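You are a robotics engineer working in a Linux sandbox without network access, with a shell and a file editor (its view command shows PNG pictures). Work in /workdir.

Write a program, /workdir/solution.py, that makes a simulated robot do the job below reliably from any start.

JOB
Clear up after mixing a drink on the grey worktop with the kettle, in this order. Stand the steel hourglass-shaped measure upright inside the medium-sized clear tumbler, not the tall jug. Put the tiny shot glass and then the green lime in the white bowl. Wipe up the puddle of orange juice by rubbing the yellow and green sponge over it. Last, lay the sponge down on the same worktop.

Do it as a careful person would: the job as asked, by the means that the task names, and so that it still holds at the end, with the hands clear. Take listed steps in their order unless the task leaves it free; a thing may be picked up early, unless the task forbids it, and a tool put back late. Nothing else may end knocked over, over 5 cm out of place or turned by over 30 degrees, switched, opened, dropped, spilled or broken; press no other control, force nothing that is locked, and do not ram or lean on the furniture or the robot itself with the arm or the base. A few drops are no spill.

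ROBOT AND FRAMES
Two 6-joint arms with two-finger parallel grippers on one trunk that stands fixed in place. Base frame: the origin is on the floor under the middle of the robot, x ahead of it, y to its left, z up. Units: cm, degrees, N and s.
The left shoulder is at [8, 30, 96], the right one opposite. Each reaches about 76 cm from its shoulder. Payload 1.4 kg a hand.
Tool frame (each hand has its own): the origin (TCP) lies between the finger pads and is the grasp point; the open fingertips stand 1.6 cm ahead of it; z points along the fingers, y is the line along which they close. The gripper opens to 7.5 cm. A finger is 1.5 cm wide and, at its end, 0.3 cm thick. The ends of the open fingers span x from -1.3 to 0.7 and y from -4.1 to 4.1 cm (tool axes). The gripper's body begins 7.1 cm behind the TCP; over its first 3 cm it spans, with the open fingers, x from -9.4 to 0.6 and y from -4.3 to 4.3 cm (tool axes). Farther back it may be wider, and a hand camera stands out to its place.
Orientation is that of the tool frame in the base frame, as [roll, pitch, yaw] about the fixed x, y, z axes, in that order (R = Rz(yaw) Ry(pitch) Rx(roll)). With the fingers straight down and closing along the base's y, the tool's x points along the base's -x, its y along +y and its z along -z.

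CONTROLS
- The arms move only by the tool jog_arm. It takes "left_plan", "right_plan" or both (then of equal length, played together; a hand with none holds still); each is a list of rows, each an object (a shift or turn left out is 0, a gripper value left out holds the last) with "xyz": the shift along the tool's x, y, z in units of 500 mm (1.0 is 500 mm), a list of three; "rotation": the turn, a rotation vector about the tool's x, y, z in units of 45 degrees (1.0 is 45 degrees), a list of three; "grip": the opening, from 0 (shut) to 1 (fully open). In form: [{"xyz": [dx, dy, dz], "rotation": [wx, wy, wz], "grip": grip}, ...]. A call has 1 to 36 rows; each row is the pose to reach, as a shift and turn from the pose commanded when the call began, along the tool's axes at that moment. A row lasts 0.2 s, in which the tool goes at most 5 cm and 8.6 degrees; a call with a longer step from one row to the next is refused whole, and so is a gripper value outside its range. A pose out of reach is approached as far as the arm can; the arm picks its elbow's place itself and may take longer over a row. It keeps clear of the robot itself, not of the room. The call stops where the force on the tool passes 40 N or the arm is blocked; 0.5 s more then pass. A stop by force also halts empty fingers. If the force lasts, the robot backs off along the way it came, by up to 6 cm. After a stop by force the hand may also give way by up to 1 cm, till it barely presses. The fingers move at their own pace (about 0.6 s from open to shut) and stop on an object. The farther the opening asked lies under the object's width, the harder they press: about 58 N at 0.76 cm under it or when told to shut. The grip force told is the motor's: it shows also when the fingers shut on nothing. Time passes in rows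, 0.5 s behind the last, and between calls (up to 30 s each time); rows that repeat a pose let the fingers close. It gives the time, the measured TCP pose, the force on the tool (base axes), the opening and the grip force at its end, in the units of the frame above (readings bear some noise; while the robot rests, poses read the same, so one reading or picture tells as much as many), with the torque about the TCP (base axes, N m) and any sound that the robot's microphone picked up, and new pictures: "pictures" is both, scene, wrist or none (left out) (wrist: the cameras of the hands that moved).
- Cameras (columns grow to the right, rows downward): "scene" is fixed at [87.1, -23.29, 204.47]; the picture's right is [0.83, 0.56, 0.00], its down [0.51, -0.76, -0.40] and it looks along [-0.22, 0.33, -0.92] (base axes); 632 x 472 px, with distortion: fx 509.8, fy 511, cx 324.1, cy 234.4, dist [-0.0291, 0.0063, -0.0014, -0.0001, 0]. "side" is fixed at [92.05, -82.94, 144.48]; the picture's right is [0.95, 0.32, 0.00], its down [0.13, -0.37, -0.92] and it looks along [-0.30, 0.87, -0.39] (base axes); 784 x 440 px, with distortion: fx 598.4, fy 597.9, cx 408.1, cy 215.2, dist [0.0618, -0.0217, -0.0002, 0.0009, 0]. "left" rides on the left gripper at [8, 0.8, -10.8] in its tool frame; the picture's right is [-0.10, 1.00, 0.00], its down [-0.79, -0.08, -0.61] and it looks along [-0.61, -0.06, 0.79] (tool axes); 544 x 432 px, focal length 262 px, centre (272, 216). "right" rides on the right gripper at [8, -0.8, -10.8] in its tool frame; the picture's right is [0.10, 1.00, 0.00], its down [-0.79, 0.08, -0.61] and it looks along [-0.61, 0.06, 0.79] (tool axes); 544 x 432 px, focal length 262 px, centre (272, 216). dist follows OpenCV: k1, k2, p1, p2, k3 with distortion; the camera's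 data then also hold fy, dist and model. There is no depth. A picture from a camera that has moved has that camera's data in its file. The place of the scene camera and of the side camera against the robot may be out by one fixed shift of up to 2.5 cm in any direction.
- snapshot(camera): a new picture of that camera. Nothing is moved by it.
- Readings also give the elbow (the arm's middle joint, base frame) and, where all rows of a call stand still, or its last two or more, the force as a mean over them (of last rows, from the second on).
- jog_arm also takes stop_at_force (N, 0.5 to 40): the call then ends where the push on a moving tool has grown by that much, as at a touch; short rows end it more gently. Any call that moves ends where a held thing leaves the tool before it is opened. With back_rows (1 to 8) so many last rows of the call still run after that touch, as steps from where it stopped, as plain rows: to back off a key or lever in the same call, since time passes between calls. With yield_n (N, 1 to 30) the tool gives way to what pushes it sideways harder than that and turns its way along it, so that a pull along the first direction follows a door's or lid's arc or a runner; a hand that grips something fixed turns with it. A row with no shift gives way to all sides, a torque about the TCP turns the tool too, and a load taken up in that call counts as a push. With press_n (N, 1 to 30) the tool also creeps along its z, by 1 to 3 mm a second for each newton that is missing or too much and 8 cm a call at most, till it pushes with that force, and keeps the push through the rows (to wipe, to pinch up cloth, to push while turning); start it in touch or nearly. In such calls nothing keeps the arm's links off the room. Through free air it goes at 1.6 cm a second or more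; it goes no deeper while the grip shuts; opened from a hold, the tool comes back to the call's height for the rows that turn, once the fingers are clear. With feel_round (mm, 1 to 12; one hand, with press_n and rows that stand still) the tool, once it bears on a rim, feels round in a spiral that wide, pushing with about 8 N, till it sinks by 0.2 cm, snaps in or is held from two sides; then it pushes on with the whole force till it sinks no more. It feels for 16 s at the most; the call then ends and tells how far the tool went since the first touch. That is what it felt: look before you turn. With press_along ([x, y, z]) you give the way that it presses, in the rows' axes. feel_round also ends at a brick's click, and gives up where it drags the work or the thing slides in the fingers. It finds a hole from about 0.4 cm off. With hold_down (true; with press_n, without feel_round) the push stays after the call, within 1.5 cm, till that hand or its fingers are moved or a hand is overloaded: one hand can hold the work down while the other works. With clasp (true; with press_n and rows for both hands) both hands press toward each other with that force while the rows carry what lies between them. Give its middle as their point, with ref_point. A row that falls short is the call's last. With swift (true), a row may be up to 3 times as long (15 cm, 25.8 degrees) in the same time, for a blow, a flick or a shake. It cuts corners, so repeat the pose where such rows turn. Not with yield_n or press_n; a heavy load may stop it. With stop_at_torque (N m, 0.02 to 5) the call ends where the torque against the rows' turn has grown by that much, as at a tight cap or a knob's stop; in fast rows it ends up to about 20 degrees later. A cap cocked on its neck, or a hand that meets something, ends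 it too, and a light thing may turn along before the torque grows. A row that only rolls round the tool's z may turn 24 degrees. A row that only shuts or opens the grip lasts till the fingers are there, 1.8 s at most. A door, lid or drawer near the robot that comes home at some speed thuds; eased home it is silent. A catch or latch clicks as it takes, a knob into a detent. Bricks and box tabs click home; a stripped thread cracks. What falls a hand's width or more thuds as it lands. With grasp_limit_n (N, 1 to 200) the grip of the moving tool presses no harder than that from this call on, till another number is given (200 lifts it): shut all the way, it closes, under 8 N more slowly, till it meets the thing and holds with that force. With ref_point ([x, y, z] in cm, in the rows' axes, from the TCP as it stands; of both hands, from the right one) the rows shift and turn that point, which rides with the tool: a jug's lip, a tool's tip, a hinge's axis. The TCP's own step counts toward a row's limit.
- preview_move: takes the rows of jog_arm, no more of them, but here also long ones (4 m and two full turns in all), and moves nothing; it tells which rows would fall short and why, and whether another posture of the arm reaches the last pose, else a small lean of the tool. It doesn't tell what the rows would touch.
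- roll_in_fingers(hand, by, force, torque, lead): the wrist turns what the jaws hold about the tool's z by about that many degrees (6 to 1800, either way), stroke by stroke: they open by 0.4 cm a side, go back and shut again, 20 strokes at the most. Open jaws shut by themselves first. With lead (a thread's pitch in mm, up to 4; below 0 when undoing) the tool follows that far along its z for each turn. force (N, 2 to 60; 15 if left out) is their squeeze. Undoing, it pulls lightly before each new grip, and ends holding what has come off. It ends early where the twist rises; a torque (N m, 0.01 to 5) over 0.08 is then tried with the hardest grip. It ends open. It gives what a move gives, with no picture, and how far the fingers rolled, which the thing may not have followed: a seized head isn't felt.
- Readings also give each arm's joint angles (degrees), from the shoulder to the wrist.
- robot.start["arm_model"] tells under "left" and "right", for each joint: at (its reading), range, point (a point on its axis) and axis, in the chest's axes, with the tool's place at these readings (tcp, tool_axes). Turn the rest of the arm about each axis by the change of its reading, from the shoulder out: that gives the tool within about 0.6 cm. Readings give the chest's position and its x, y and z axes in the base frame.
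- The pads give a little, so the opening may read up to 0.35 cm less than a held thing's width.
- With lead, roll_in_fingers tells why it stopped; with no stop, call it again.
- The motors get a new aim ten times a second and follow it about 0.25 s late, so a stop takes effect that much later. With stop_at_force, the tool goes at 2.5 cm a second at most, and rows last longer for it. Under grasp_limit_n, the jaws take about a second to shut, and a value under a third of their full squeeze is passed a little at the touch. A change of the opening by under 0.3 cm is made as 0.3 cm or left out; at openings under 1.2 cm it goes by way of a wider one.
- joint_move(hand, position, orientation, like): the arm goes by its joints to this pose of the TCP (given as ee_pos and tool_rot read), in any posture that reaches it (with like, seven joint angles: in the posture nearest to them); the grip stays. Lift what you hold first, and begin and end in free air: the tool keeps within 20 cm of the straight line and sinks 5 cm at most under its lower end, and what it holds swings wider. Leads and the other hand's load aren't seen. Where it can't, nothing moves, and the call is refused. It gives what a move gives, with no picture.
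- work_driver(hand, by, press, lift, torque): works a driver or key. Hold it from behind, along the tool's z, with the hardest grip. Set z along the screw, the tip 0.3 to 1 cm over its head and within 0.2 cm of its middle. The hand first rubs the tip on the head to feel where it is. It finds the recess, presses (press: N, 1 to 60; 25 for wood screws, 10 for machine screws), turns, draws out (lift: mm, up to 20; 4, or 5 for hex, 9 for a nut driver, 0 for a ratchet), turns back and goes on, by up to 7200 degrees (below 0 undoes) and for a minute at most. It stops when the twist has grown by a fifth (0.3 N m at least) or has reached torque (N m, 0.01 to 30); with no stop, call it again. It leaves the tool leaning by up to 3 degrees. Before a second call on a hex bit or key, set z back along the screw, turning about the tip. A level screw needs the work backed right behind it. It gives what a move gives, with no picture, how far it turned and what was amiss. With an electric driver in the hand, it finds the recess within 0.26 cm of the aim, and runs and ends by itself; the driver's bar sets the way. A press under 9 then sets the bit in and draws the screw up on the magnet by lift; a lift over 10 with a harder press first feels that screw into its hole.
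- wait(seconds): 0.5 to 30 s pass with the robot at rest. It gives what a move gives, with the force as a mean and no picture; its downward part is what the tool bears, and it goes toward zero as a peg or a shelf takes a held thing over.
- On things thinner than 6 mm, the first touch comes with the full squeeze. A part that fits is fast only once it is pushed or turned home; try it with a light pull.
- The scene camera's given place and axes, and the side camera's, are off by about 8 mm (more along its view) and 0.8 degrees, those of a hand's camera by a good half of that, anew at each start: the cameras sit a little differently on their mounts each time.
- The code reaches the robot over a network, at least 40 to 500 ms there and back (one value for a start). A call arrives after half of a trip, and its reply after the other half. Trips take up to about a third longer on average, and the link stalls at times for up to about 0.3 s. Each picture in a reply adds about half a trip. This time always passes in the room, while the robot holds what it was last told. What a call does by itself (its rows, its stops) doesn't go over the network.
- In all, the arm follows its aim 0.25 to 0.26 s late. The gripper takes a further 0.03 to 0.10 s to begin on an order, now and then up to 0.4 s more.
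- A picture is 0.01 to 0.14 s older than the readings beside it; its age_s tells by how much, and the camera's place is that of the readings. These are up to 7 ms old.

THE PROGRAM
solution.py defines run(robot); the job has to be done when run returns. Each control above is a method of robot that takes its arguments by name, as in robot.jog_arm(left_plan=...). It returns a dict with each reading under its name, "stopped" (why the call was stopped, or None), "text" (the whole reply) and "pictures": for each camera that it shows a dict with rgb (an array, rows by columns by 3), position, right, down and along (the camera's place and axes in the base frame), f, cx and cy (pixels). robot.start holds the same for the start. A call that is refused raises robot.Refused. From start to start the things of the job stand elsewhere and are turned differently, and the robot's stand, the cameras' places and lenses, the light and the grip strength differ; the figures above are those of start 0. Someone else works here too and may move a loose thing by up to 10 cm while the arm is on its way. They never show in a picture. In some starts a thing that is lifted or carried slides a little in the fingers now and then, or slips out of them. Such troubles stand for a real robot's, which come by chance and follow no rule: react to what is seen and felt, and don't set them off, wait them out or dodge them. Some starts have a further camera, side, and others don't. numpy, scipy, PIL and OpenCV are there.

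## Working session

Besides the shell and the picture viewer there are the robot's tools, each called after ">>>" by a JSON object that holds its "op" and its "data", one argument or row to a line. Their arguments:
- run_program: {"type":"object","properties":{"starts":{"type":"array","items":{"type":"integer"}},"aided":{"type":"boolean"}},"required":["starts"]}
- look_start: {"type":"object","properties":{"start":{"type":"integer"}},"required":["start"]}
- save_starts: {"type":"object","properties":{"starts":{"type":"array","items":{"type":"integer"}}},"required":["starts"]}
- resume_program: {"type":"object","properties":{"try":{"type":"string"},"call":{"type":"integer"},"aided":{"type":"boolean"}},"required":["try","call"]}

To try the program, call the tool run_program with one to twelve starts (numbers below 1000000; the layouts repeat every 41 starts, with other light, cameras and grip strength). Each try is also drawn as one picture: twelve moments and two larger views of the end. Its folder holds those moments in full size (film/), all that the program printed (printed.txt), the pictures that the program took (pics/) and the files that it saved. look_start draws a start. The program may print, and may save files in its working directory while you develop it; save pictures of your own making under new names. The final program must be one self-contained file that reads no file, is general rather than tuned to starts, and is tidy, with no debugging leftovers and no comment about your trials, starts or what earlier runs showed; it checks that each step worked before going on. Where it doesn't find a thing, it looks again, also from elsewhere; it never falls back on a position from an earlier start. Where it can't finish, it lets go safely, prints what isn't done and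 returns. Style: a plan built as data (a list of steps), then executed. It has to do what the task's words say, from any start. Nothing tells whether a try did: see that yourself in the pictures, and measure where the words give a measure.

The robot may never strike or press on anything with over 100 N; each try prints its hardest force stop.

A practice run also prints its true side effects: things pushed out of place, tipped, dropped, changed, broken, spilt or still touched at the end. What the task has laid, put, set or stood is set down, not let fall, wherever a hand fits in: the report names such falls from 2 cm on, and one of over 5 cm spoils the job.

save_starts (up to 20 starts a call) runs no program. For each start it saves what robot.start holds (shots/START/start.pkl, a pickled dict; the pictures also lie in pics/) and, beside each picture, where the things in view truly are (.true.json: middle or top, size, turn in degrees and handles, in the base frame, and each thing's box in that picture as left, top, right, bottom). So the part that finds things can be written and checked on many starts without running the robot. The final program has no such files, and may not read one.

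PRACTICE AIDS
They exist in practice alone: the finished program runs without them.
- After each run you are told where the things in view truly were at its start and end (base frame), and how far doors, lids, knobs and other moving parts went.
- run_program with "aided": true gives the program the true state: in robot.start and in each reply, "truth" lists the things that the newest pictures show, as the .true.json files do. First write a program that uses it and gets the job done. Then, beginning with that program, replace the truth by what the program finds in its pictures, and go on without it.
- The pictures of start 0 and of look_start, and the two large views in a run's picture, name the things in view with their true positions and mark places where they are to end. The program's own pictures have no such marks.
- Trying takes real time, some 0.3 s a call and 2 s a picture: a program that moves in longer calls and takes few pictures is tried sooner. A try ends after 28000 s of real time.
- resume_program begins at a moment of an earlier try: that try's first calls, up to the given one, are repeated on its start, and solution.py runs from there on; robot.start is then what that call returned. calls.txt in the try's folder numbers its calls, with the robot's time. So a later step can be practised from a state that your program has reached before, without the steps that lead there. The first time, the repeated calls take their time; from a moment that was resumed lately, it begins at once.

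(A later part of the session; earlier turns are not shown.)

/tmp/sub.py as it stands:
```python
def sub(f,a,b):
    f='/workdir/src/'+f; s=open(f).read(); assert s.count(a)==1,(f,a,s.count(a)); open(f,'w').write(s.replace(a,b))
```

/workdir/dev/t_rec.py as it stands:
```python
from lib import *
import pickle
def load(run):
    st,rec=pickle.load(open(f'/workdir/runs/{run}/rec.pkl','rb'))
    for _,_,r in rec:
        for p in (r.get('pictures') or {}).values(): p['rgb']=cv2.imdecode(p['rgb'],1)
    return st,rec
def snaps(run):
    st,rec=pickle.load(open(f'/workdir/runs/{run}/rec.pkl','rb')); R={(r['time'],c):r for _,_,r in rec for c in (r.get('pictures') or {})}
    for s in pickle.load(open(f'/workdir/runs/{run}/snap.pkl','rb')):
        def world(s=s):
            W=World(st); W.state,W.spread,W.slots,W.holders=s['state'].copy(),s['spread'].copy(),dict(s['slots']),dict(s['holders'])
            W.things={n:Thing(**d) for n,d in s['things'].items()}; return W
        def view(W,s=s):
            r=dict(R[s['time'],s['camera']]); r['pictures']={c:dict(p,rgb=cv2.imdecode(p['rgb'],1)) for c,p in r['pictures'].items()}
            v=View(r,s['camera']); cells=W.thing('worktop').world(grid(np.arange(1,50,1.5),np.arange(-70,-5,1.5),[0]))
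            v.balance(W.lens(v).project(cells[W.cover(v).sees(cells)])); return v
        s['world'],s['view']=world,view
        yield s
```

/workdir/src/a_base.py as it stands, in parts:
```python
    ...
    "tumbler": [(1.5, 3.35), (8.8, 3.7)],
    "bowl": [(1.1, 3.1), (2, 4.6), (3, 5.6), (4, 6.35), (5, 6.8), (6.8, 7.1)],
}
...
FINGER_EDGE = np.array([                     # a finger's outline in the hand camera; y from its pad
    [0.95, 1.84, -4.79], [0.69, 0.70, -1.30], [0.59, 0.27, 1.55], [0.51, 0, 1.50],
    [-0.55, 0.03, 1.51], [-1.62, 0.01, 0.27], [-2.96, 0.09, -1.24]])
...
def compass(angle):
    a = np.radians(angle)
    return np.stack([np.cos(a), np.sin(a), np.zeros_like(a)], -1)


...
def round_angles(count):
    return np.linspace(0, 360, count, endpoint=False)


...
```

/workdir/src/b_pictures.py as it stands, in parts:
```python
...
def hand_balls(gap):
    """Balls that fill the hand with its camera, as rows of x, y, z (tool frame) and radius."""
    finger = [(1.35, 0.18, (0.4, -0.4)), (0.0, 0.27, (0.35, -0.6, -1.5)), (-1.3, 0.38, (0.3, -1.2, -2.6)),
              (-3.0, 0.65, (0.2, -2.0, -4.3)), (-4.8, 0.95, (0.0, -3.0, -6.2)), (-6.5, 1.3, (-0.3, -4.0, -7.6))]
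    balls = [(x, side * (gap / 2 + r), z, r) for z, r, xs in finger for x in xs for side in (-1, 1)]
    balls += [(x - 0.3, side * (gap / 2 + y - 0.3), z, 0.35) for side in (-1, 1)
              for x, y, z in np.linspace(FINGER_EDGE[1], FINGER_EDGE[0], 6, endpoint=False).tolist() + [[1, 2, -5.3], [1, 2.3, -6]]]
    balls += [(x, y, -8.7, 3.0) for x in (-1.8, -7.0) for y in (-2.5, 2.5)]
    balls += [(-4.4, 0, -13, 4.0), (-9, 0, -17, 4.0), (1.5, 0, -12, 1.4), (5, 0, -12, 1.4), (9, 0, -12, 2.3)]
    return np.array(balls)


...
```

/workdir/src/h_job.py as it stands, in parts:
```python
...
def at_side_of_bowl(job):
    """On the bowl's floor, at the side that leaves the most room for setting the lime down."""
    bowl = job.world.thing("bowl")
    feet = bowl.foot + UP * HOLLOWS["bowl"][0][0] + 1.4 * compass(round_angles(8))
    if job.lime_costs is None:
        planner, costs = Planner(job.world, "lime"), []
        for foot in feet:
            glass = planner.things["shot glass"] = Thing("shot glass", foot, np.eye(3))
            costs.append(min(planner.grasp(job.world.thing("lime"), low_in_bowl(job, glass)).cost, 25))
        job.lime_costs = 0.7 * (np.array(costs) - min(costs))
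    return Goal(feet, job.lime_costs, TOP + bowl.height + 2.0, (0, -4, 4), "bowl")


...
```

```bash
cd /workdir && awk '/== take lime/{f=1} f{print} /== take sponge/{if(f) exit}' runs/018_start20/log.txt | cut -c1-170;  awk '/== take lime/{f=1} f{print} /== take sponge/{if(f) exit}' runs/018_start26/log.txt | cut -c1-170
```

```text
== take lime 
 63 t143 r to [46.2 5.1 100.0] L40 err [-2.2 0.6 -1.4] mm [-0.2 0.5 0.0] F [-4.4 -2.5 -0.8] gap 6.91 
  #24 scene pud74 spo75 bow81 wor82 mea87 tum76 sho83 
  #25 right lim67 mea2 tum66  J[-4.7 0.1 -0.5 -0.5 -0.4 -0.1]
 66 t147 r to [46.7 6.2 96.9] L40 err [0.9 -0.2 -0.2] mm [0.1 0.1 -0.1] F [0.3 0.4 1.3] gap 6.91 
  #26 right lim65 mea13 tum72  J[-4.7 0.1 -0.5 -0.4 -0.4 -0.1]
 68 t150 r to [47.0 6.9 93.7] L40 err [0.1 0.0 0.1] mm [0.3 -0.1 -0.0] F [1.4 -0.7 1.2] gap 6.91 
 69 grip 25 {'grip': 0.0} gaps 5.02 4.19 0.1 22.1 
 70 t154 r to [46.3 5.2 99.6] L39 err [-0.8 -1.0 -9.6] mm [-0.9 0.9 -0.3] F [-1.1 -0.4 -2.9] gap 4.19 
  #27 right lim63 mea56 tum31  J[-4.7 -0.0 -0.6 -0.4 -0.4 0.0] held [1.2 0.0 2.9][-47.9 0.1 -31.5]
== set_down  
 72 t161 r to [51.8 -13.6 103.7] L36 err [-1.6 -0.4 -6.6] mm [-0.2 0.9 0.5] F [3.5 1.6 -0.9] gap 4.19 
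  #28 scene pud73 spo74 bow78 wor82 mea86 tum75 sho85 
  #29 right lim51 bow67 sho52  J[-4.7 -0.1 -0.6 -0.4 -0.3 -0.0] held [1.2 0.0 2.5][-48.5 0.1 -30.5]
 75 t165 r to [52.0 -13.6 103.4] L38 err [0.7 0.8 3.2] mm [0.3 -0.3 0.1] F [3.0 1.6 0.0] gap 4.19 
  #30 right lim52 bow75 wor81 sho61  J[-4.7 -0.1 -0.6 -0.4 -0.2 -0.0] held [1.3 -0.0 2.3][-49.1 0.1 -29.5]
 77 t168 r to [52.6 -13.8 102.9] L27 err [-11.1 -2.6 -13.8] mm [-0.3 2.3 -0.2] F [6.9 2.7 2.4] gap 4.19 
 78 t170 r to [52.6 -13.8 102.9] L30 err [-2.0 -0.1 0.1] mm [0.6 -1.4 0.1] F [7.4 3.0 1.8] gap 4.19 
 79 t171 r to [52.6 -13.8 98.7] L33 err [6.4 2.3 21.2] mm [1.5 -4.2 0.0] F [-10.7 -3.4 -5.3] gap 4.19 
 80 t172 r to [52.6 -13.8 97.6] L30 err [1.2 -0.2 3.2] mm [0.2 -0.6 -0.1] F [2.8 0.8 1.8] gap 4.19 
 81 t173 r to [52.6 -13.8 97.6] L29 err [1.4 -0.4 1.4] mm [0.1 -0.4 -0.1] F [-3.8 -2.1 -0.9] gap 4.19 
 82 t175 r to [52.6 -13.8 96.6] L30 err [4.1 0.6 2.1] mm [0.3 -0.8 -0.1] F [3.9 1.0 2.0] gap 4.19 
 83 grip  {'grip': 0.74} gaps 5.02 5.58 0.1 0.1 
 84 t178 r to [51.4 -14.1 103.1] L27 err [-4.1 -0.6 -9.1] mm [-0.6 2.3 0.1] F [0.3 -0.1 -0.2] gap 5.58 
== survey
 85 t182 r to [26.9 -29.6 113.0] L53 err [-3.1 1.0 -6.0] mm [0.4 0.4 -0.0] F [-0.4 1.6 0.1] gap 5.58 
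  #31 scene pud66 wor82 lim64 spo75 bow75 mea86 tum76 sho66  lim>[54.4 -13.5 93.6]
== take sponge 
== take lime 
 64 t155 r to [36.7 14.0 99.8] L45 err [-7.0 5.5 -3.8] mm [-0.3 0.0 0.2] F [-3.4 -3.8 -1.8] gap 6.9 
  #24 scene pud75 spo74 bow65 wor79 mea88 tum88 sho80 
  #25 right lim64  J[-2.0 1.2 -0.4 -0.2 -0.9 -0.3]
 67 t160 r to [37.0 15.4 96.8] L44 err [-3.6 -1.4 -7.4] mm [-1.2 0.7 0.2] F [-4.4 -5.3 -1.1] gap 6.9 
 68 t161 r to [37.0 15.4 96.8] L45 err [-0.3 2.3 -3.6] mm [0.0 -0.2 0.0] F [1.8 0.8 0.4] gap 6.9 
 69 t162 r to [37.0 15.4 96.8] L45 err [0.2 1.9 -3.6] mm [0.0 -0.1 0.1] F [-0.3 0.2 -0.8] gap 6.9 
  #26 right lim60  J[-2.1 1.2 -0.3 -0.2 -1.0 -0.3]
 71 t165 r to [37.1 16.1 93.6] L46 err [0.9 -0.5 10.1] mm [0.7 -0.4 -0.2] F [0.0 0.1 1.1] gap 6.9 
 72 t166 r to [37.1 16.1 93.6] L45 err [0.7 -0.7 -0.9] mm [-0.1 0.2 -0.2] F [-2.1 -2.4 0.0] gap 6.9 
 73 grip 25 {'grip': 0.0} gaps 4.96 4.21 0.1 21.8 
 74 t171 r to [36.9 14.0 99.6] L44 err [1.5 -1.7 -3.8] mm [-0.5 0.7 -0.1] F [-0.7 0.3 -2.4] gap 4.18 
  #27 right lim51  J[-2.1 1.2 -0.3 -0.2 -1.0 -0.3] held [1.6 -0.0 2.1][-40.5 0.2 -40.5]
== set_down  
 76 t177 r to [62.1 -15.7 103.1] L54 err [-0.9 -2.7 -4.5] mm [-0.3 0.5 -0.3] F [6.9 1.5 1.3] gap 4.18 
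  #28 scene pud75 bow83 wor79 mea88 tum88 
  #29 right lim55 bow76 wor79 tum66 sho6  J[-2.1 1.2 -0.3 -0.2 -0.9 -0.3] held [1.5 -0.0 2.2][-41.7 0.2 -39.3]
 79 t182 r to [62.3 -15.6 102.9] L48 err [0.9 1.4 12.7] mm [0.6 -1.2 0.1] F [2.2 1.3 2.3] gap 4.18 
  #30 right lim53 bow67 wor79 tum80 sho12  J[-2.2 1.2 -0.2 -0.2 -0.9 -0.2] held [1.4 -0.0 2.3][-42.0 0.2 -38.9]
 81 t185 r to [62.3 -15.6 102.9] L45 err [-1.2 0.6 -15.7] mm [-0.3 1.8 0.1] F [8.1 1.4 1.0] gap 4.18 
 82 t186 r to [62.3 -15.6 102.9] L47 err [-1.7 0.2 -1.4] mm [0.1 0.2 0.1] F [0.5 0.9 -1.7] gap 4.18 
 83 t188 r to [62.3 -15.6 98.1] L48 err [3.0 0.0 6.9] mm [0.4 -0.9 -0.1] F [6.8 2.4 1.0] gap 4.18 
 84 t190 r to [62.3 -15.6 96.9] L49 err [3.5 -0.7 5.1] mm [0.5 -1.5 -0.1] F [4.2 1.5 1.6] gap 4.18 
 85 t191 r to [62.3 -15.6 96.9] L47 err [-1.0 -0.8 1.6] mm [0.1 -0.2 -0.1] F [-0.4 0.0 -0.5] gap 4.18 
 86 t192 r to [62.3 -15.6 95.7] L47 err [-1.7 -0.1 5.7] mm [0.0 -0.1 -0.0] F [1.8 -0.5 1.4] gap 4.18 
 87 grip  {'grip': 0.74} gaps 4.96 5.57 0.1 0.2 
 88 t196 r to [59.9 -16.0 102.2] L47 err [-0.6 1.6 0.3] mm [-0.6 0.2 0.1] F [0.2 -0.7 -2.3] gap 5.57 
== survey
 89 t200 r to [27.5 -30.3 112.0] L51 err [-0.8 -0.4 4.8] mm [-0.0 -0.5 0.2] F [1.1 0.3 2.2] gap 5.57 
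  #31 scene pud68 wor80 lim68 spo74 bow63 mea88 tum88 sho65  lim>[62.5 -16.1 93.1]
== take sponge 
```

```bash
cd /workdir && export MALLOC_TRIM_THRESHOLD_=2000000000 MALLOC_MMAP_THRESHOLD_=2000000000; cp -r src /tmp/src_018; cd dev; python3 t_lime.py 018 | cut -c1-200; cat t_pair.py
```

```text
018_start14 L59 centre h5.3 r3.8 ang-173 finger-bowl 1.0 (z-12.0) finger-glass 0.1 lime-bowl 0.2 lime-glass 0.2 apart 5.2 glass r1.5 err [0.7 -1.4 6.4]  c in hand [-0.2  -0.02  0.66]
018_start15 L43 centre h3.7 r3.1 ang174 finger-bowl 0.5 (z1.4) finger-glass -0.1 lime-bowl -0.3 lime-glass 0.3 apart 5.2 glass r2.1 err [0.2 -1.9 -3.2]  c in hand [ 0.11 -0.    0.42]
018_start17 L37 centre h4.0 r3.2 ang179 finger-bowl 0.5 (z1.4) finger-glass -0.0 lime-bowl -0.2 lime-glass -0.2 apart 4.8 glass r1.7 err [-0.6 0.1 -1.3]  c in hand [-0.21 -0.    0.07]
018_start18 L69 centre h5.3 r4.0 ang-174 finger-bowl 0.6 (z-8.7) finger-glass -0.3 lime-bowl 0.1 lime-glass 0.1 apart 5.0 glass r1.0 err [0.0 0.6 -9.5]  c in hand [-0.14  0.01  1.61]
018_start19 L51 centre h4.5 r3.7 ang-177 finger-bowl 1.0 (z1.4) finger-glass 0.2 lime-bowl -0.2 lime-glass 0.1 apart 5.0 glass r1.4 err [0.2 -0.2 0.9]  c in hand [0.21 0.02 0.59]
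018_start20 L30 centre h5.1 r3.0 ang-7 finger-bowl 0.5 (z-1.9) finger-glass 1.9 lime-bowl 0.8 lime-glass -0.6 apart 4.3 glass r1.3 err [4.1 0.6 2.1]  c in hand [-0.79  0.01  1.26]
018_start23 L34 centre h5.4 r3.7 ang40 finger-bowl 0.7 (z-1.3) finger-glass 1.8 lime-bowl 0.2 lime-glass -0.4 apart 4.7 glass r1.4 err [4.0 2.1 6.2]  c in hand [-0.22  0.01  1.19]
018_start24 L53 centre h5.2 r4.0 ang171 finger-bowl 0.9 (z1.4) finger-glass -0.1 lime-bowl -0.1 lime-glass 0.2 apart 5.2 glass r1.2 err [0.7 -0.1 3.8]  c in hand [-0.17  0.01  0.53]
018_start26 L47 centre h4.9 r3.3 ang-175 finger-bowl 1.4 (z1.4) finger-glass -0.1 lime-bowl 0.3 lime-glass -0.4 apart 4.7 glass r1.5 err [-1.7 -0.1 5.7]  c in hand [-0.24 -0.    0.56]
018_start27 L46 centre h5.1 r3.5 ang178 finger-bowl 1.2 (z1.4) finger-glass 0.7 lime-bowl 0.2 lime-glass -0.1 apart 5.1 glass r1.6 err [1.5 0.5 9.5]  c in hand [0.07 0.   0.3 ]
018_start30 L59 centre h5.3 r4.0 ang179 finger-bowl 1.2 (z-12.0) finger-glass -0.1 lime-bowl 0.2 lime-glass 0.2 apart 5.0 glass r1.0 err [0.9 1.1 4.5]  c in hand [-0.22  0.03  1.05]
018_start50 L61 centre h6.9 r3.6 ang-37 finger-bowl 0.3 (z-1.9) finger-glass 0.1 lime-bowl 0.7 lime-glass -0.5 apart 4.4 glass r0.9 err [3.5 -3.1 9.1]  c in hand [-0.25  0.01  0.44]
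from t_plan import *
for i in [int(a) for a in sys.argv[1:]]:
    J=world_from_truth(i,1); W=J.world; out=[]
    W.put(Thing('measure',W.thing('tumbler').foot+UP*1.5,np.eye(3)),0.1)
    b=W.thing('bowl').foot; t0=time.time()
    for a in round_angles(8):
        W.put(Thing('shot glass',b+UP*1.1+1.4*compass(a),np.eye(3)),0.1)
        g=low_in_bowl(J); P=Planner(W,'lime'); m=P.grasp(W.thing('lime'),g)
        if not m.hand: out.append('--'); continue
        d=P.set_down(m.hand,m.held,g); z=(d.place+d.axes@m.held.world(m.held.pivot))[2]-TOP
        out.append(f'{a:.0f}:{m.hand[0]}{lean(d.axes):.0f} {m.cost:.0f} z{z:.1f}')
    print(i,b[:2].round(0),' | '.join(out),f'{time.time()-t0:.0f}s',flush=True)
```

```bash
cd /tmp && python3 - <<'E'
from sub import sub
sub('a_base.py','"bowl": [(1.1, 3.1), (2, 4.6)','"bowl": [(0.9, 3.2), (2, 4.7)')
sub('h_job.py','+ 1.4 * compass(round_angles(8))','+ 1.7 * compass(round_angles(8))')
sub('b_pictures.py','''    balls += [(x - 0.3, side * (gap / 2 + y - 0.3), z, 0.35) for side in (-1, 1)
              for x, y, z in np.linspace(FINGER_EDGE[1], FINGER_EDGE[0], 6, endpoint=False).tolist() + [[1, 2, -5.3], [1, 2.3, -6]]]
''','''    edge = np.vstack([np.linspace(FINGER_EDGE[1], FINGER_EDGE[0], 6, endpoint=False), [[1, 2, -5.3], [1, 2.3, -6]]])
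    balls += [(x - 0.3, side * (gap / 2 + y - 0.3), z, 0.35) for x, y, z in edge for side in (-1, 1)]
''')
E
cd /workdir && ./build.sh && cd dev && export MALLOC_TRIM_THRESHOLD_=2000000000 MALLOC_MMAP_THRESHOLD_=2000000000 && time python3 t_plan.py 5 9 12 16 2>&1 | cut -c1-220
```

```text
1866 solution.py
5 mea l72/76 9 [1s]| sho r65/65 8 c0.5/1.5 [9s]| lim l50/65 12 c1.7/-0.2 s5.0/0.5 z5.4 [2s]| spo r45/45 2 [1s]|
9 mea l72/76 7 [1s]| sho r65/65 8 [28s]| lim l60/60 11 c1.8/-0.2 s12.1/0.7 z4.9 [4s]| spo l50/50 2 [0s]|
12 mea l40/40 2 c3.1/0.6 [1s]| sho r55/55 2 [12s]| lim r30/30 3 c1.1/0.2 s2.2/0.7 z4.2 [2s]| spo l50/50 2 [1s]|
16 mea l75/79 8 [1s]| sho l63/67 8 c1.3/0.5 [36s]| lim r61/61 11 c1.5/0.3 s2.9/0.6 z4.2 [4s]| spo r45/45 2 [1s]|
real	1m41.563s
user	1m41.478s
sys	0m0.064s
```

>>> {"op": "run_program", "data": {
  "starts": [28,29,31,73,33,76,36,37,38,39,87,91]
}}

```text
start 28: the program ran to its end; ended at 289 s after 126 calls; force stops 0; side effects: none; picture: runs/019_start28/film.png
truly, at the start (base frame, cm): spirit measure middle [51.3, 23.6, 95.4], turned -133.0 degrees; tumbler top [66.0, 10.0, 92.5], turned -51.0 degrees; shot glass middle [49.8, 8.1, 94.0], turned -152.0 degrees; cereal bowl middle [58.5, -11.4, 94.4], turned -86.0 degrees; lime middle [39.2, 16.2, 93.4]; sponge middle [40.3, -20.0, 92.6]; left wet bar worktop top [65.8, 13.1, 91.0], turned -90.0 degrees; mug middle [48.0, 38.0, 95.7], turned -160.0 degrees; kettle switch middle [61.3, 30.3, 94.8], turned to 0.0 degrees (shut 0.0, open 14.0); top wet bar drawer middle [59.5, 18.8, 78.7], slid to 0.0 (shut 0.0, open 47.5); kettle base middle [71.0, 35.8, 92.1], turned -90.0 degrees; second wet bar drawer middle [59.5, 18.8, 64.1], slid to 0.0 (shut 0.0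, open 47.5); kettle middle [71.0, 32.7, 102.4], turned -90.0 degrees
truly, at the end (base frame, cm): spirit measure middle [66.0, 9.9, 96.9], turned -143.0 degrees; tumbler top [66.0, 10.0, 92.5], turned -51.0 degrees; shot glass middle [56.5, -11.4, 94.9], turned 174.0 degrees; cereal bowl middle [58.5, -11.4, 94.4], turned -86.0 degrees; lime middle [61.2, -11.0, 94.9]; sponge middle [43.4, -16.0, 92.6]; left wet bar worktop top [65.8, 13.1, 91.0], turned -90.0 degrees; mug middle [48.0, 38.0, 95.7], turned -160.0 degrees; kettle switch middle [61.3, 30.3, 94.8], turned to 0.0 degrees (shut 0.0, open 14.0); kettle lid middle [71.1, 35.5, 112.5], turned to -0.0 degrees (shut 0.0, open 82.0)
truly, parts that move: kettle switch turns from 0 (shut) to 14 (open) degrees: 0 at the start, 0 to 0 on the way, 0 at the end; top wet bar drawer slides from 0 (shut) to 475 (open) mm: 0 at the start, 0 to 0 on the way, 0 at the end; second wet bar drawer slides from 0 (shut) to 475 (open) mm: 0 at the start, 0 to 0 on the way, 0 at the end; kettle lid turns from 0 (shut) to 82 (open) degrees: -0 at the start, -0 to -0 on the way, -0 at the end

start 29: the program ran to its end; ended at 274 s after 123 calls; force stops 0; side effects: none; picture: runs/019_start29/film.png
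truly, at the start (base frame, cm): spirit measure middle [46.6, 13.7, 95.4], turned -94.0 degrees; tumbler top [66.2, 17.1, 92.5], turned 114.0 degrees; shot glass middle [56.1, 12.5, 94.0], turned -72.0 degrees; cereal bowl middle [59.0, -5.0, 94.4], turned 0.0 degrees; lime middle [38.8, 24.5, 93.4]; sponge middle [46.5, -18.7, 92.6]; left wet bar worktop top [65.8, 18.1, 91.0], turned -90.0 degrees; mug middle [48.0, 43.0, 95.7], turned -160.0 degrees; kettle switch middle [61.3, 35.3, 94.8], turned to 0.0 degrees (shut 0.0, open 14.0); top wet bar drawer middle [59.5, 23.8, 78.7], slid to 0.0 (shut 0.0, open 47.5); second wet bar drawer middle [59.5, 23.8, 64.1], slid to 0.0 (shut 0.0, open 47.5); kettle base middle [71.0, 40.8, 92.1], turned -90.0 degrees; whisky tumbler middle [66.2, 17.1, 95.4], turned 114.0 degrees; kettle middle [71.0, 37.7, 102.4], turned -90.0 degrees
truly, at the end (base frame, cm): spirit measure middle [65.9, 16.6, 96.9], turned -85.0 degrees; tumbler top [66.2, 17.1, 92.5], turned 114.0 degrees; shot glass middle [57.8, -3.7, 94.8], turned -99.0 degrees; cereal bowl middle [59.0, -5.0, 94.4], turned 0.0 degrees; lime middle [61.1, -6.7, 94.5]; sponge middle [44.2, -11.0, 92.6]; left wet bar worktop top [65.8, 18.1, 91.0], turned -90.0 degrees; mug middle [48.0, 43.0, 95.7], turned -160.0 degrees; kettle switch middle [61.3, 35.3, 94.8], turned to 0.0 degrees (shut 0.0, open 14.0); whisky tumbler middle [66.2, 17.1, 95.4], turned 114.0 degrees
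truly, parts that move: kettle switch turns from 0 (shut) to 14 (open) degrees: 0 at the start, 0 to 0 on the way, 0 at the end; top wet bar drawer slides from 0 (shut) to 475 (open) mm: 0 at the start, 0 to 0 on the way, 0 at the end; second wet bar drawer slides from 0 (shut) to 475 (open) mm: 0 at the start, 0 to 0 on the way, 0 at the end; kettle lid turns from 0 (shut) to 82 (open) degrees: -0 at the start, -0 to -0 on the way, -0 at the end

start 31: the program ran to its end; ended at 289 s after 142 calls; force stops 0; side effects: none; picture: runs/019_start31/film.png
truly, at the start (base frame, cm): spirit measure middle [52.7, 29.8, 95.4], turned -42.0 degrees; tumbler top [67.1, 15.1, 92.5], turned -83.0 degrees; shot glass middle [51.6, 22.0, 94.0], turned 134.0 degrees; cereal bowl middle [58.0, -4.2, 94.4], turned 172.0 degrees; lime middle [42.3, 15.3, 93.4]; sponge middle [41.6, -13.8, 92.6]; left wet bar worktop top [65.8, 18.1, 91.0], turned -90.0 degrees; mug middle [48.0, 43.0, 95.7], turned -160.0 degrees; kettle switch middle [61.3, 35.3, 94.8], turned to 0.0 degrees (shut 0.0, open 14.0)
truly, at the end (base frame, cm): spirit measure middle [67.3, 15.3, 96.9], turned -58.0 degrees; tumbler top [67.1, 15.1, 92.5], turned -83.0 degrees; shot glass middle [56.2, -4.3, 94.8], turned 113.0 degrees; cereal bowl middle [58.0, -4.2, 94.4], turned 171.0 degrees; lime middle [60.7, -5.0, 94.7]; sponge middle [43.6, -10.9, 92.6]; left wet bar worktop top [65.8, 18.1, 91.0], turned -90.0 degrees; mug middle [48.0, 43.0, 95.7], turned -160.0 degrees; kettle switch middle [61.3, 35.3, 94.8], turned to 0.0 degrees (shut 0.0, open 14.0); kettle lid middle [71.1, 40.5, 112.5], turned to -0.0 degrees (shut 0.0, open 82.0)
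truly, parts that move: kettle switch turns from 0 (shut) to 14 (open) degrees: 0 at the start, 0 to 0 on the way, 0 at the end; kettle lid turns from 0 (shut) to 82 (open) degrees: -0 at the start, -0 to -0 on the way, -0 at the end; top wet bar drawer slides from 0 (shut) to 475 (open) mm: 0 at the start, 0 to 0 on the way, 0 at the end; second wet bar drawer slides from 0 (shut) to 475 (open) mm: 0 at the start, 0 to 0 on the way, 0 at the end
put the shot glass in the bowl: the shot glass is not where it was

start 73: the program ran to its end; ended at 283 s after 124 calls; force stops 0; side effects: none; picture: runs/019_start73/film.png
truly, at the start (base frame, cm): spirit measure middle [54.5, 14.9, 95.4], turned -23.0 degrees; tumbler top [70.3, 9.4, 92.5], turned 138.0 degrees; shot glass middle [56.2, 3.9, 94.0], turned 118.0 degrees; cereal bowl middle [59.0, -15.0, 94.4], turned 0.0 degrees; lime middle [40.3, 4.3, 93.4]; sponge middle [42.5, -22.9, 92.6]; left wet bar worktop top [65.8, 8.1, 91.0], turned -90.0 degrees; mug middle [48.0, 33.0, 95.7], turned -160.0 degrees; kettle switch middle [61.3, 25.3, 94.8], turned to 0.0 degrees (shut 0.0, open 14.0); top wet bar drawer middle [59.5, 13.8, 78.7], slid to 0.0 (shut 0.0, open 47.5); second wet bar drawer middle [59.5, 13.8, 64.1], slid to 0.0 (shut 0.0, open 47.5); kettle base middle [71.0, 30.8, 92.1], turned -90.0 degrees; kettle middle [71.0, 27.7, 102.4], turned -90.0 degrees; whisky tumbler middle [70.3, 9.4, 95.4], turned 138.0 degrees
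truly, at the end (base frame, cm): spirit measure middle [70.0, 9.2, 96.9], turned -22.0 degrees; tumbler top [70.3, 9.4, 92.5], turned 138.0 degrees; shot glass middle [57.1, -15.2, 94.9], turned 89.0 degrees; cereal bowl middle [59.0, -15.0, 94.4], turned 0.0 degrees; lime middle [61.7, -14.6, 94.5]; sponge middle [44.1, -21.1, 92.6]; left wet bar worktop top [65.8, 8.1, 91.0], turned -90.0 degrees; mug middle [48.0, 33.0, 95.7], turned -160.0 degrees; kettle switch middle [61.3, 25.3, 94.8], turned to 0.0 degrees (shut 0.0, open 14.0); kettle lid middle [71.1, 30.5, 112.5], turned to -0.0 degrees (shut 0.0, open 82.0)
truly, parts that move: kettle switch turns from 0 (shut) to 14 (open) degrees: 0 at the start, 0 to 0 on the way, 0 at the end; top wet bar drawer slides from 0 (shut) to 475 (open) mm: 0 at the start, 0 to 0 on the way, 0 at the end; second wet bar drawer slides from 0 (shut) to 475 (open) mm: 0 at the start, 0 to 0 on the way, 0 at the end; kettle lid turns from 0 (shut) to 82 (open) degrees: -0 at the start, -0 to -0 on the way, -0 at the end

start 33: the program ran to its end; ended at 307 s after 124 calls; force stops 0; side effects: none; picture: runs/019_start33/film.png
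truly, at the start (base frame, cm): spirit measure middle [39.4, 23.8, 95.4], turned -74.0 degrees; tumbler top [50.3, 23.7, 92.5], turned 58.0 degrees; shot glass middle [61.1, 13.2, 94.0], turned 17.0 degrees; cereal bowl middle [59.7, -6.4, 94.4], turned 34.0 degrees; lime middle [40.6, 14.8, 93.4]; sponge middle [41.9, -12.5, 92.6]; left wet bar worktop top [65.8, 18.1, 91.0], turned -90.0 degrees; mug middle [48.0, 43.0, 95.7], turned -160.0 degrees; whisky tumbler middle [50.3, 23.7, 95.4], turned 58.0 degrees; kettle switch middle [61.3, 35.3, 94.8], turned to 0.0 degrees (shut 0.0, open 14.0); top wet bar drawer middle [59.5, 23.8, 78.7], slid to 0.0 (shut 0.0, open 47.5); second wet bar drawer middle [59.5, 23.8, 64.1], slid to 0.0 (shut 0.0, open 47.5); kettle base middle [71.0, 40.8, 92.1], turned -90.0 degrees; kettle middle [71.0, 37.7, 102.4], turned -90.0 degrees
truly, at the end (base frame, cm): spirit measure middle [50.2, 23.6, 96.9], turned -75.0 degrees; tumbler top [50.3, 23.7, 92.5], turned 58.0 degrees; shot glass middle [57.6, -7.0, 95.0], turned -15.0 degrees; cereal bowl middle [59.7, -6.4, 94.4], turned 34.0 degrees; lime middle [62.4, -6.0, 94.9]; sponge middle [43.9, -10.5, 92.6]; left wet bar worktop top [65.8, 18.1, 91.0], turned -90.0 degrees; whisky tumbler middle [50.3, 23.7, 95.4], turned 58.0 degrees; mug middle [48.0, 43.0, 95.7], turned -160.0 degrees; kettle switch middle [61.3, 35.3, 94.8], turned to 0.0 degrees (shut 0.0, open 14.0)
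truly, parts that move: kettle switch turns from 0 (shut) to 14 (open) degrees: 0 at the start, 0 to 0 on the way, 0 at the end; top wet bar drawer slides from 0 (shut) to 475 (open) mm: 0 at the start, 0 to 0 on the way, 0 at the end; second wet bar drawer slides from 0 (shut) to 475 (open) mm: 0 at the start, 0 to 0 on the way, 0 at the end; kettle lid turns from 0 (shut) to 82 (open) degrees: -0 at the start, -0 to -0 on the way, -0 at the end

start 76: the program ran to its end; ended at 312 s after 131 calls; force stops 0; side effects: none; picture: runs/019_start76/film.png
truly, at the start (base frame, cm): spirit measure middle [45.4, 23.1, 95.4], turned -99.0 degrees; tumbler top [70.5, 8.0, 92.5], turned -68.0 degrees; shot glass middle [54.2, 7.9, 94.0], turned -100.0 degrees; cereal bowl middle [59.0, -15.0, 94.4], turned 0.0 degrees; lime middle [38.3, 12.6, 93.4]; sponge middle [44.1, -21.7, 92.6]; left wet bar worktop top [65.8, 8.1, 91.0], turned -90.0 degrees; mug middle [48.0, 33.0, 95.7], turned -160.0 degrees; kettle switch middle [61.3, 25.3, 94.8], turned to 0.0 degrees (shut 0.0, open 14.0); top wet bar drawer middle [59.5, 13.8, 78.7], slid to 0.0 (shut 0.0, open 47.5); second wet bar drawer middle [59.5, 13.8, 64.1], slid to 0.0 (shut 0.0, open 47.5); kettle base middle [71.0, 30.8, 92.1], turned -90.0 degrees; kettle middle [71.0, 27.7, 102.4], turned -90.0 degrees; whisky tumbler middle [70.5, 8.0, 95.4], turned -68.0 degrees
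truly, at the end (base frame, cm): spirit measure middle [70.8, 8.1, 96.9], turned -108.0 degrees; tumbler top [70.5, 8.0, 92.5], turned -68.0 degrees; shot glass middle [60.9, -15.0, 94.9], turned -125.0 degrees; cereal bowl middle [59.0, -15.0, 94.4], turned 0.0 degrees; lime middle [56.2, -14.9, 94.7]; sponge middle [44.3, -21.3, 92.6]; left wet bar worktop top [65.8, 8.1, 91.0], turned -90.0 degrees; mug middle [48.0, 33.0, 95.7], turned -160.0 degrees; kettle switch middle [61.3, 25.3, 94.8], turned to 0.0 degrees (shut 0.0, open 14.0); kettle lid middle [71.1, 30.5, 112.5], turned to -0.0 degrees (shut 0.0, open 82.0)
truly, parts that move: kettle switch turns from 0 (shut) to 14 (open) degrees: 0 at the start, 0 to 0 on the way, 0 at the end; top wet bar drawer slides from 0 (shut) to 475 (open) mm: 0 at the start, 0 to 0 on the way, 0 at the end; second wet bar drawer slides from 0 (shut) to 475 (open) mm: 0 at the start, 0 to 0 on the way, 0 at the end; kettle lid turns from 0 (shut) to 82 (open) degrees: -0 at the start, -0 to -0 on the way, -0 at the end

start 36: the program ran to its end; ended at 284 s after 125 calls; force stops 0; side effects: none; picture: runs/019_start36/film.png
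truly, at the start (base frame, cm): spirit measure middle [37.9, 24.5, 95.4], turned 119.0 degrees; tumbler top [67.4, 16.4, 92.5], turned -145.0 degrees; shot glass middle [48.8, 19.9, 94.0], turned 78.0 degrees; cereal bowl middle [59.0, -5.0, 94.4], turned 0.0 degrees; lime middle [39.9, 13.8, 93.4]; sponge middle [39.6, -16.4, 92.6]; left wet bar worktop top [65.8, 18.1, 91.0], turned -90.0 degrees; mug middle [48.0, 43.0, 95.7], turned -160.0 degrees; kettle switch middle [61.3, 35.3, 94.8], turned to 0.0 degrees (shut 0.0, open 14.0); top wet bar drawer middle [59.5, 23.8, 78.7], slid to 0.0 (shut 0.0, open 47.5); second wet bar drawer middle [59.5, 23.8, 64.1], slid to 0.0 (shut 0.0, open 47.5); kettle base middle [71.0, 40.8, 92.1], turned -90.0 degrees; kettle middle [71.0, 37.7, 102.4], turned -90.0 degrees; whisky tumbler middle [67.4, 16.4, 95.4], turned -145.0 degrees
truly, at the end (base frame, cm): spirit measure middle [67.9, 16.1, 96.9], turned 118.0 degrees; tumbler top [67.4, 16.4, 92.5], turned -145.0 degrees; shot glass middle [61.0, -5.0, 94.9], turned 57.0 degrees; cereal bowl middle [59.0, -5.0, 94.4], turned 0.0 degrees; lime middle [56.2, -5.3, 94.9]; sponge middle [41.5, -10.4, 92.6]; left wet bar worktop top [65.8, 18.1, 91.0], turned -90.0 degrees; mug middle [48.0, 43.0, 95.7], turned -160.0 degrees; kettle switch middle [61.3, 35.3, 94.8], turned to 0.0 degrees (shut 0.0, open 14.0)
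truly, parts that move: kettle switch turns from 0 (shut) to 14 (open) degrees: 0 at the start, 0 to 0 on the way, 0 at the end; top wet bar drawer slides from 0 (shut) to 475 (open) mm: 0 at the start, 0 to 0 on the way, 0 at the end; second wet bar drawer slides from 0 (shut) to 475 (open) mm: 0 at the start, 0 to 0 on the way, 0 at the end; kettle lid turns from 0 (shut) to 82 (open) degrees: -0 at the start, -0 to -0 on the way, -0 at the end

start 37: the program ran to its end; ended at 307 s after 127 calls; force stops 0; side effects: none; picture: runs/019_start37/film.png
truly, at the start (base frame, cm): spirit measure middle [54.8, 22.0, 95.4], turned -47.0 degrees; tumbler top [71.6, 5.9, 92.5], turned 49.0 degrees; shot glass middle [61.0, 1.3, 94.0], turned -134.0 degrees; cereal bowl middle [64.0, -15.0, 94.4], turned 0.0 degrees; lime middle [48.9, 6.8, 93.4]; sponge middle [47.5, -19.3, 92.6]; left wet bar worktop top [70.8, 8.1, 91.0], turned -90.0 degrees; mug middle [53.0, 33.0, 95.7], turned -160.0 degrees; kettle switch middle [66.3, 25.3, 94.8], turned to 0.0 degrees (shut 0.0, open 14.0); top wet bar drawer middle [64.5, 13.8, 78.7], slid to 0.0 (shut 0.0, open 47.5); second wet bar drawer middle [64.5, 13.8, 64.1], slid to 0.0 (shut 0.0, open 47.5)
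truly, at the end (base frame, cm): spirit measure middle [70.9, 6.0, 96.9], turned -56.0 degrees; tumbler top [71.6, 5.9, 92.5], turned 49.0 degrees; shot glass middle [64.2, -14.7, 93.8], turned -130.0 degrees; cereal bowl middle [64.2, -15.1, 94.4], turned 1.0 degrees; lime middle [68.5, -14.7, 98.4]; sponge middle [49.2, -21.1, 92.6]; left wet bar worktop top [70.8, 8.1, 91.0], turned -90.0 degrees; mug middle [53.0, 33.0, 95.7], turned -160.0 degrees; kettle switch middle [66.3, 25.3, 94.8], turned to 0.0 degrees (shut 0.0, open 14.0)
truly, parts that move: kettle switch turns from 0 (shut) to 14 (open) degrees: 0 at the start, 0 to 0 on the way, 0 at the end; top wet bar drawer slides from 0 (shut) to 475 (open) mm: 0 at the start, 0 to 0 on the way, 0 at the end; second wet bar drawer slides from 0 (shut) to 475 (open) mm: 0 at the start, 0 to 0 on the way, 0 at the end; kettle lid turns from 0 (shut) to 82 (open) degrees: -0 at the start, -0 to -0 on the way, -0 at the end

start 38: the program ran to its end; ended at 318 s after 128 calls; force stops 0; side effects: none; picture: runs/019_start38/film.png
truly, at the start (base frame, cm): spirit measure middle [53.0, 25.4, 95.4], turned 176.0 degrees; tumbler top [54.8, 16.3, 92.5], turned 14.0 degrees; shot glass middle [66.4, 7.2, 94.0], turned 102.0 degrees; cereal bowl middle [59.0, -10.0, 94.4], turned 0.0 degrees; lime middle [39.3, 14.4, 93.4]; sponge middle [44.9, -15.3, 92.6]; left wet bar worktop top [65.8, 13.1, 91.0], turned -90.0 degrees; mug middle [48.0, 38.0, 95.7], turned -160.0 degrees; whisky tumbler middle [54.8, 16.3, 95.4], turned 14.0 degrees; top wet bar drawer middle [59.5, 18.8, 78.7], slid to 0.0 (shut 0.0, open 47.5); kettle switch middle [61.3, 30.3, 94.8], turned to 0.0 degrees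 (shut 0.0, open 14.0); second wet bar drawer middle [59.5, 18.8, 64.1], slid to 0.0 (shut 0.0, open 47.5); kettle base middle [71.0, 35.8, 92.1], turned -90.0 degrees; kettle middle [71.0, 32.7, 102.4], turned -90.0 degrees
truly, at the end (base frame, cm): spirit measure middle [55.6, 16.4, 96.9], turned -175.0 degrees; tumbler top [54.8, 16.3, 92.5], turned 14.0 degrees; shot glass middle [55.9, -11.0, 95.2], turned 75.0 degrees; cereal bowl middle [59.0, -10.0, 94.4], turned 0.0 degrees; lime middle [61.1, -9.6, 94.5]; sponge middle [43.4, -15.5, 92.6]; left wet bar worktop top [65.8, 13.1, 91.0], turned -90.0 degrees; mug middle [48.0, 38.0, 95.7], turned -160.0 degrees; whisky tumbler middle [54.8, 16.3, 95.4], turned 14.0 degrees; kettle switch middle [61.3, 30.3, 94.8], turned to 0.0 degrees (shut 0.0, open 14.0); kettle lid middle [71.1, 35.5, 112.5], turned to -0.0 degrees (shut 0.0, open 82.0)
truly, parts that move: top wet bar drawer slides from 0 (shut) to 475 (open) mm: 0 at the start, 0 to 0 on the way, 0 at the end; kettle switch turns from 0 (shut) to 14 (open) degrees: 0 at the start, 0 to 0 on the way, 0 at the end; second wet bar drawer slides from 0 (shut) to 475 (open) mm: 0 at the start, 0 to 0 on the way, 0 at the end; kettle lid turns from 0 (shut) to 82 (open) degrees: -0 at the start, -0 to -0 on the way, -0 at the end

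start 39: the program ran to its end; ended at 267 s after 124 calls; force stops 0; side effects: none; picture: runs/019_start39/film.png
truly, at the start (base frame, cm): spirit measure middle [38.0, 21.1, 95.4], turned 6.0 degrees; tumbler top [55.5, 26.0, 92.5], turned 0.0 degrees; shot glass middle [56.3, 6.5, 94.0], turned 86.0 degrees; cereal bowl middle [59.0, -5.0, 94.4], turned 0.0 degrees; lime middle [39.2, 13.0, 93.4]; sponge middle [41.3, -8.6, 92.6]; left wet bar worktop top [65.8, 18.1, 91.0], turned -90.0 degrees; mug middle [48.0, 43.0, 95.7], turned -160.0 degrees; whisky tumbler middle [55.5, 26.0, 95.4], turned 0.0 degrees; kettle switch middle [61.3, 35.3, 94.8], turned to 0.0 degrees (shut 0.0, open 14.0); top wet bar drawer middle [59.5, 23.8, 78.7], slid to 0.0 (shut 0.0, open 47.5); second wet bar drawer middle [59.5, 23.8, 64.1], slid to 0.0 (shut 0.0, open 47.5); kettle base middle [71.0, 40.8, 92.1], turned -90.0 degrees; kettle middle [71.0, 37.7, 102.4], turned -90.0 degrees
truly, at the end (base frame, cm): spirit measure middle [55.5, 26.0, 96.9], turned 15.0 degrees; shot glass middle [57.7, -6.3, 94.8], turned 99.0 degrees; cereal bowl middle [59.0, -5.0, 94.4], turned 0.0 degrees; lime middle [61.1, -3.2, 94.6]; sponge middle [40.7, -11.0, 92.6]; left wet bar worktop top [65.8, 18.1, 91.0], turned -90.0 degrees; mug middle [48.0, 43.0, 95.7], turned -160.0 degrees; whisky tumbler middle [55.5, 26.0, 95.4], turned 0.0 degrees; kettle switch middle [61.3, 35.3, 94.8], turned to 0.0 degrees (shut 0.0, open 14.0)
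truly, parts that move: kettle switch turns from 0 (shut) to 14 (open) degrees: 0 at the start, 0 to 0 on the way, 0 at the end; top wet bar drawer slides from 0 (shut) to 475 (open) mm: 0 at the start, 0 to 0 on the way, 0 at the end; second wet bar drawer slides from 0 (shut) to 475 (open) mm: 0 at the start, 0 to 0 on the way, 0 at the end; kettle lid turns from 0 (shut) to 82 (open) degrees: -0 at the start, -0 to -0 on the way, -0 at the end

start 87: the program ran to its end; ended at 338 s after 150 calls; force stops 0; side effects: none; picture: runs/019_start87/film.png
truly, at the start (base frame, cm): spirit measure middle [60.6, 31.1, 95.4], turned 121.0 degrees; tumbler top [77.9, 17.8, 92.5], turned -117.0 degrees; shot glass middle [65.8, 7.7, 94.0], turned 73.0 degrees; cereal bowl middle [69.0, -5.0, 94.4], turned 0.0 degrees; lime middle [64.0, 19.0, 93.4]; sponge middle [48.8, -17.9, 92.6]; left wet bar worktop top [75.8, 18.1, 91.0], turned -90.0 degrees; mug middle [58.0, 43.0, 95.7], turned -160.0 degrees
truly, at the end (base frame, cm): spirit measure middle [77.9, 18.2, 96.9], turned 95.0 degrees; tumbler top [77.9, 17.8, 92.5], turned -117.0 degrees; shot glass middle [71.0, -5.0, 95.1], turned 65.0 degrees; cereal bowl middle [68.6, -5.0, 94.4], turned 1.0 degrees; lime middle [66.2, -5.9, 94.6]; sponge middle [54.4, -11.3, 92.6]; left wet bar worktop top [75.8, 18.1, 91.0], turned -90.0 degrees; mug middle [58.0, 43.0, 95.7], turned -160.0 degrees
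truly, parts that move: kettle switch turns from 0 (shut) to 14 (open) degrees: 0 at the start, 0 to 0 on the way, 0 at the end; kettle lid turns from 0 (shut) to 82 (open) degrees: -0 at the start, -0 to -0 on the way, -0 at the end; top wet bar drawer slides from 0 (shut) to 475 (open) mm: 0 at the start, 0 to 0 on the way, 0 at the end; second wet bar drawer slides from 0 (shut) to 475 (open) mm: 0 at the start, 0 to 0 on the way, 0 at the end

start 91: the program ran to its end; ended at 300 s after 126 calls; force stops 0; side effects: lime was let fall 3 cm into its place; picture: runs/019_start91/film.png
truly, at the start (base frame, cm): spirit measure middle [59.0, 24.6, 95.4], turned 114.0 degrees; tumbler top [77.7, 16.8, 92.5], turned -25.0 degrees; shot glass middle [65.0, 6.3, 94.0], turned -12.0 degrees; cereal bowl middle [69.0, -5.0, 94.4], turned 0.0 degrees; lime middle [49.5, 16.9, 93.4]; sponge middle [51.1, -14.8, 92.6]; left wet bar worktop top [75.8, 18.1, 91.0], turned -90.0 degrees; mug middle [58.0, 43.0, 95.7], turned -160.0 degrees; top wet bar drawer middle [69.5, 23.8, 78.7], slid to 0.0 (shut 0.0, open 47.5); kettle switch middle [71.3, 35.3, 94.8], turned to 0.0 degrees (shut 0.0, open 14.0); second wet bar drawer middle [69.5, 23.8, 64.1], slid to 0.0 (shut 0.0, open 47.5); whisky tumbler middle [77.7, 16.8, 95.4], turned -25.0 degrees; kettle base middle [81.0, 40.8, 92.1], turned -90.0 degrees; kettle middle [81.0, 37.7, 102.4], turned -90.0 degrees
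truly, at the end (base frame, cm): spirit measure middle [77.3, 17.0, 96.9], turned 115.0 degrees; tumbler top [77.7, 16.8, 92.5], turned -25.0 degrees; shot glass middle [70.6, -5.9, 95.0], turned -15.0 degrees; cereal bowl middle [68.6, -5.0, 94.4], turned 5.0 degrees; lime middle [66.1, -5.6, 94.5]; sponge middle [54.1, -10.9, 92.6]; left wet bar worktop top [75.8, 18.1, 91.0], turned -90.0 degrees; mug middle [58.0, 43.0, 95.7], turned -160.0 degrees
truly, parts that move: top wet bar drawer slides from 0 (shut) to 475 (open) mm: 0 at the start, 0 to 0 on the way, 0 at the end; kettle switch turns from 0 (shut) to 14 (open) degrees: 0 at the start, 0 to 0 on the way, 0 at the end; second wet bar drawer slides from 0 (shut) to 475 (open) mm: 0 at the start, 0 to 0 on the way, 0 at the end; kettle lid turns from 0 (shut) to 82 (open) degrees: -0 at the start, -0 to -0 on the way, -0 at the end
```

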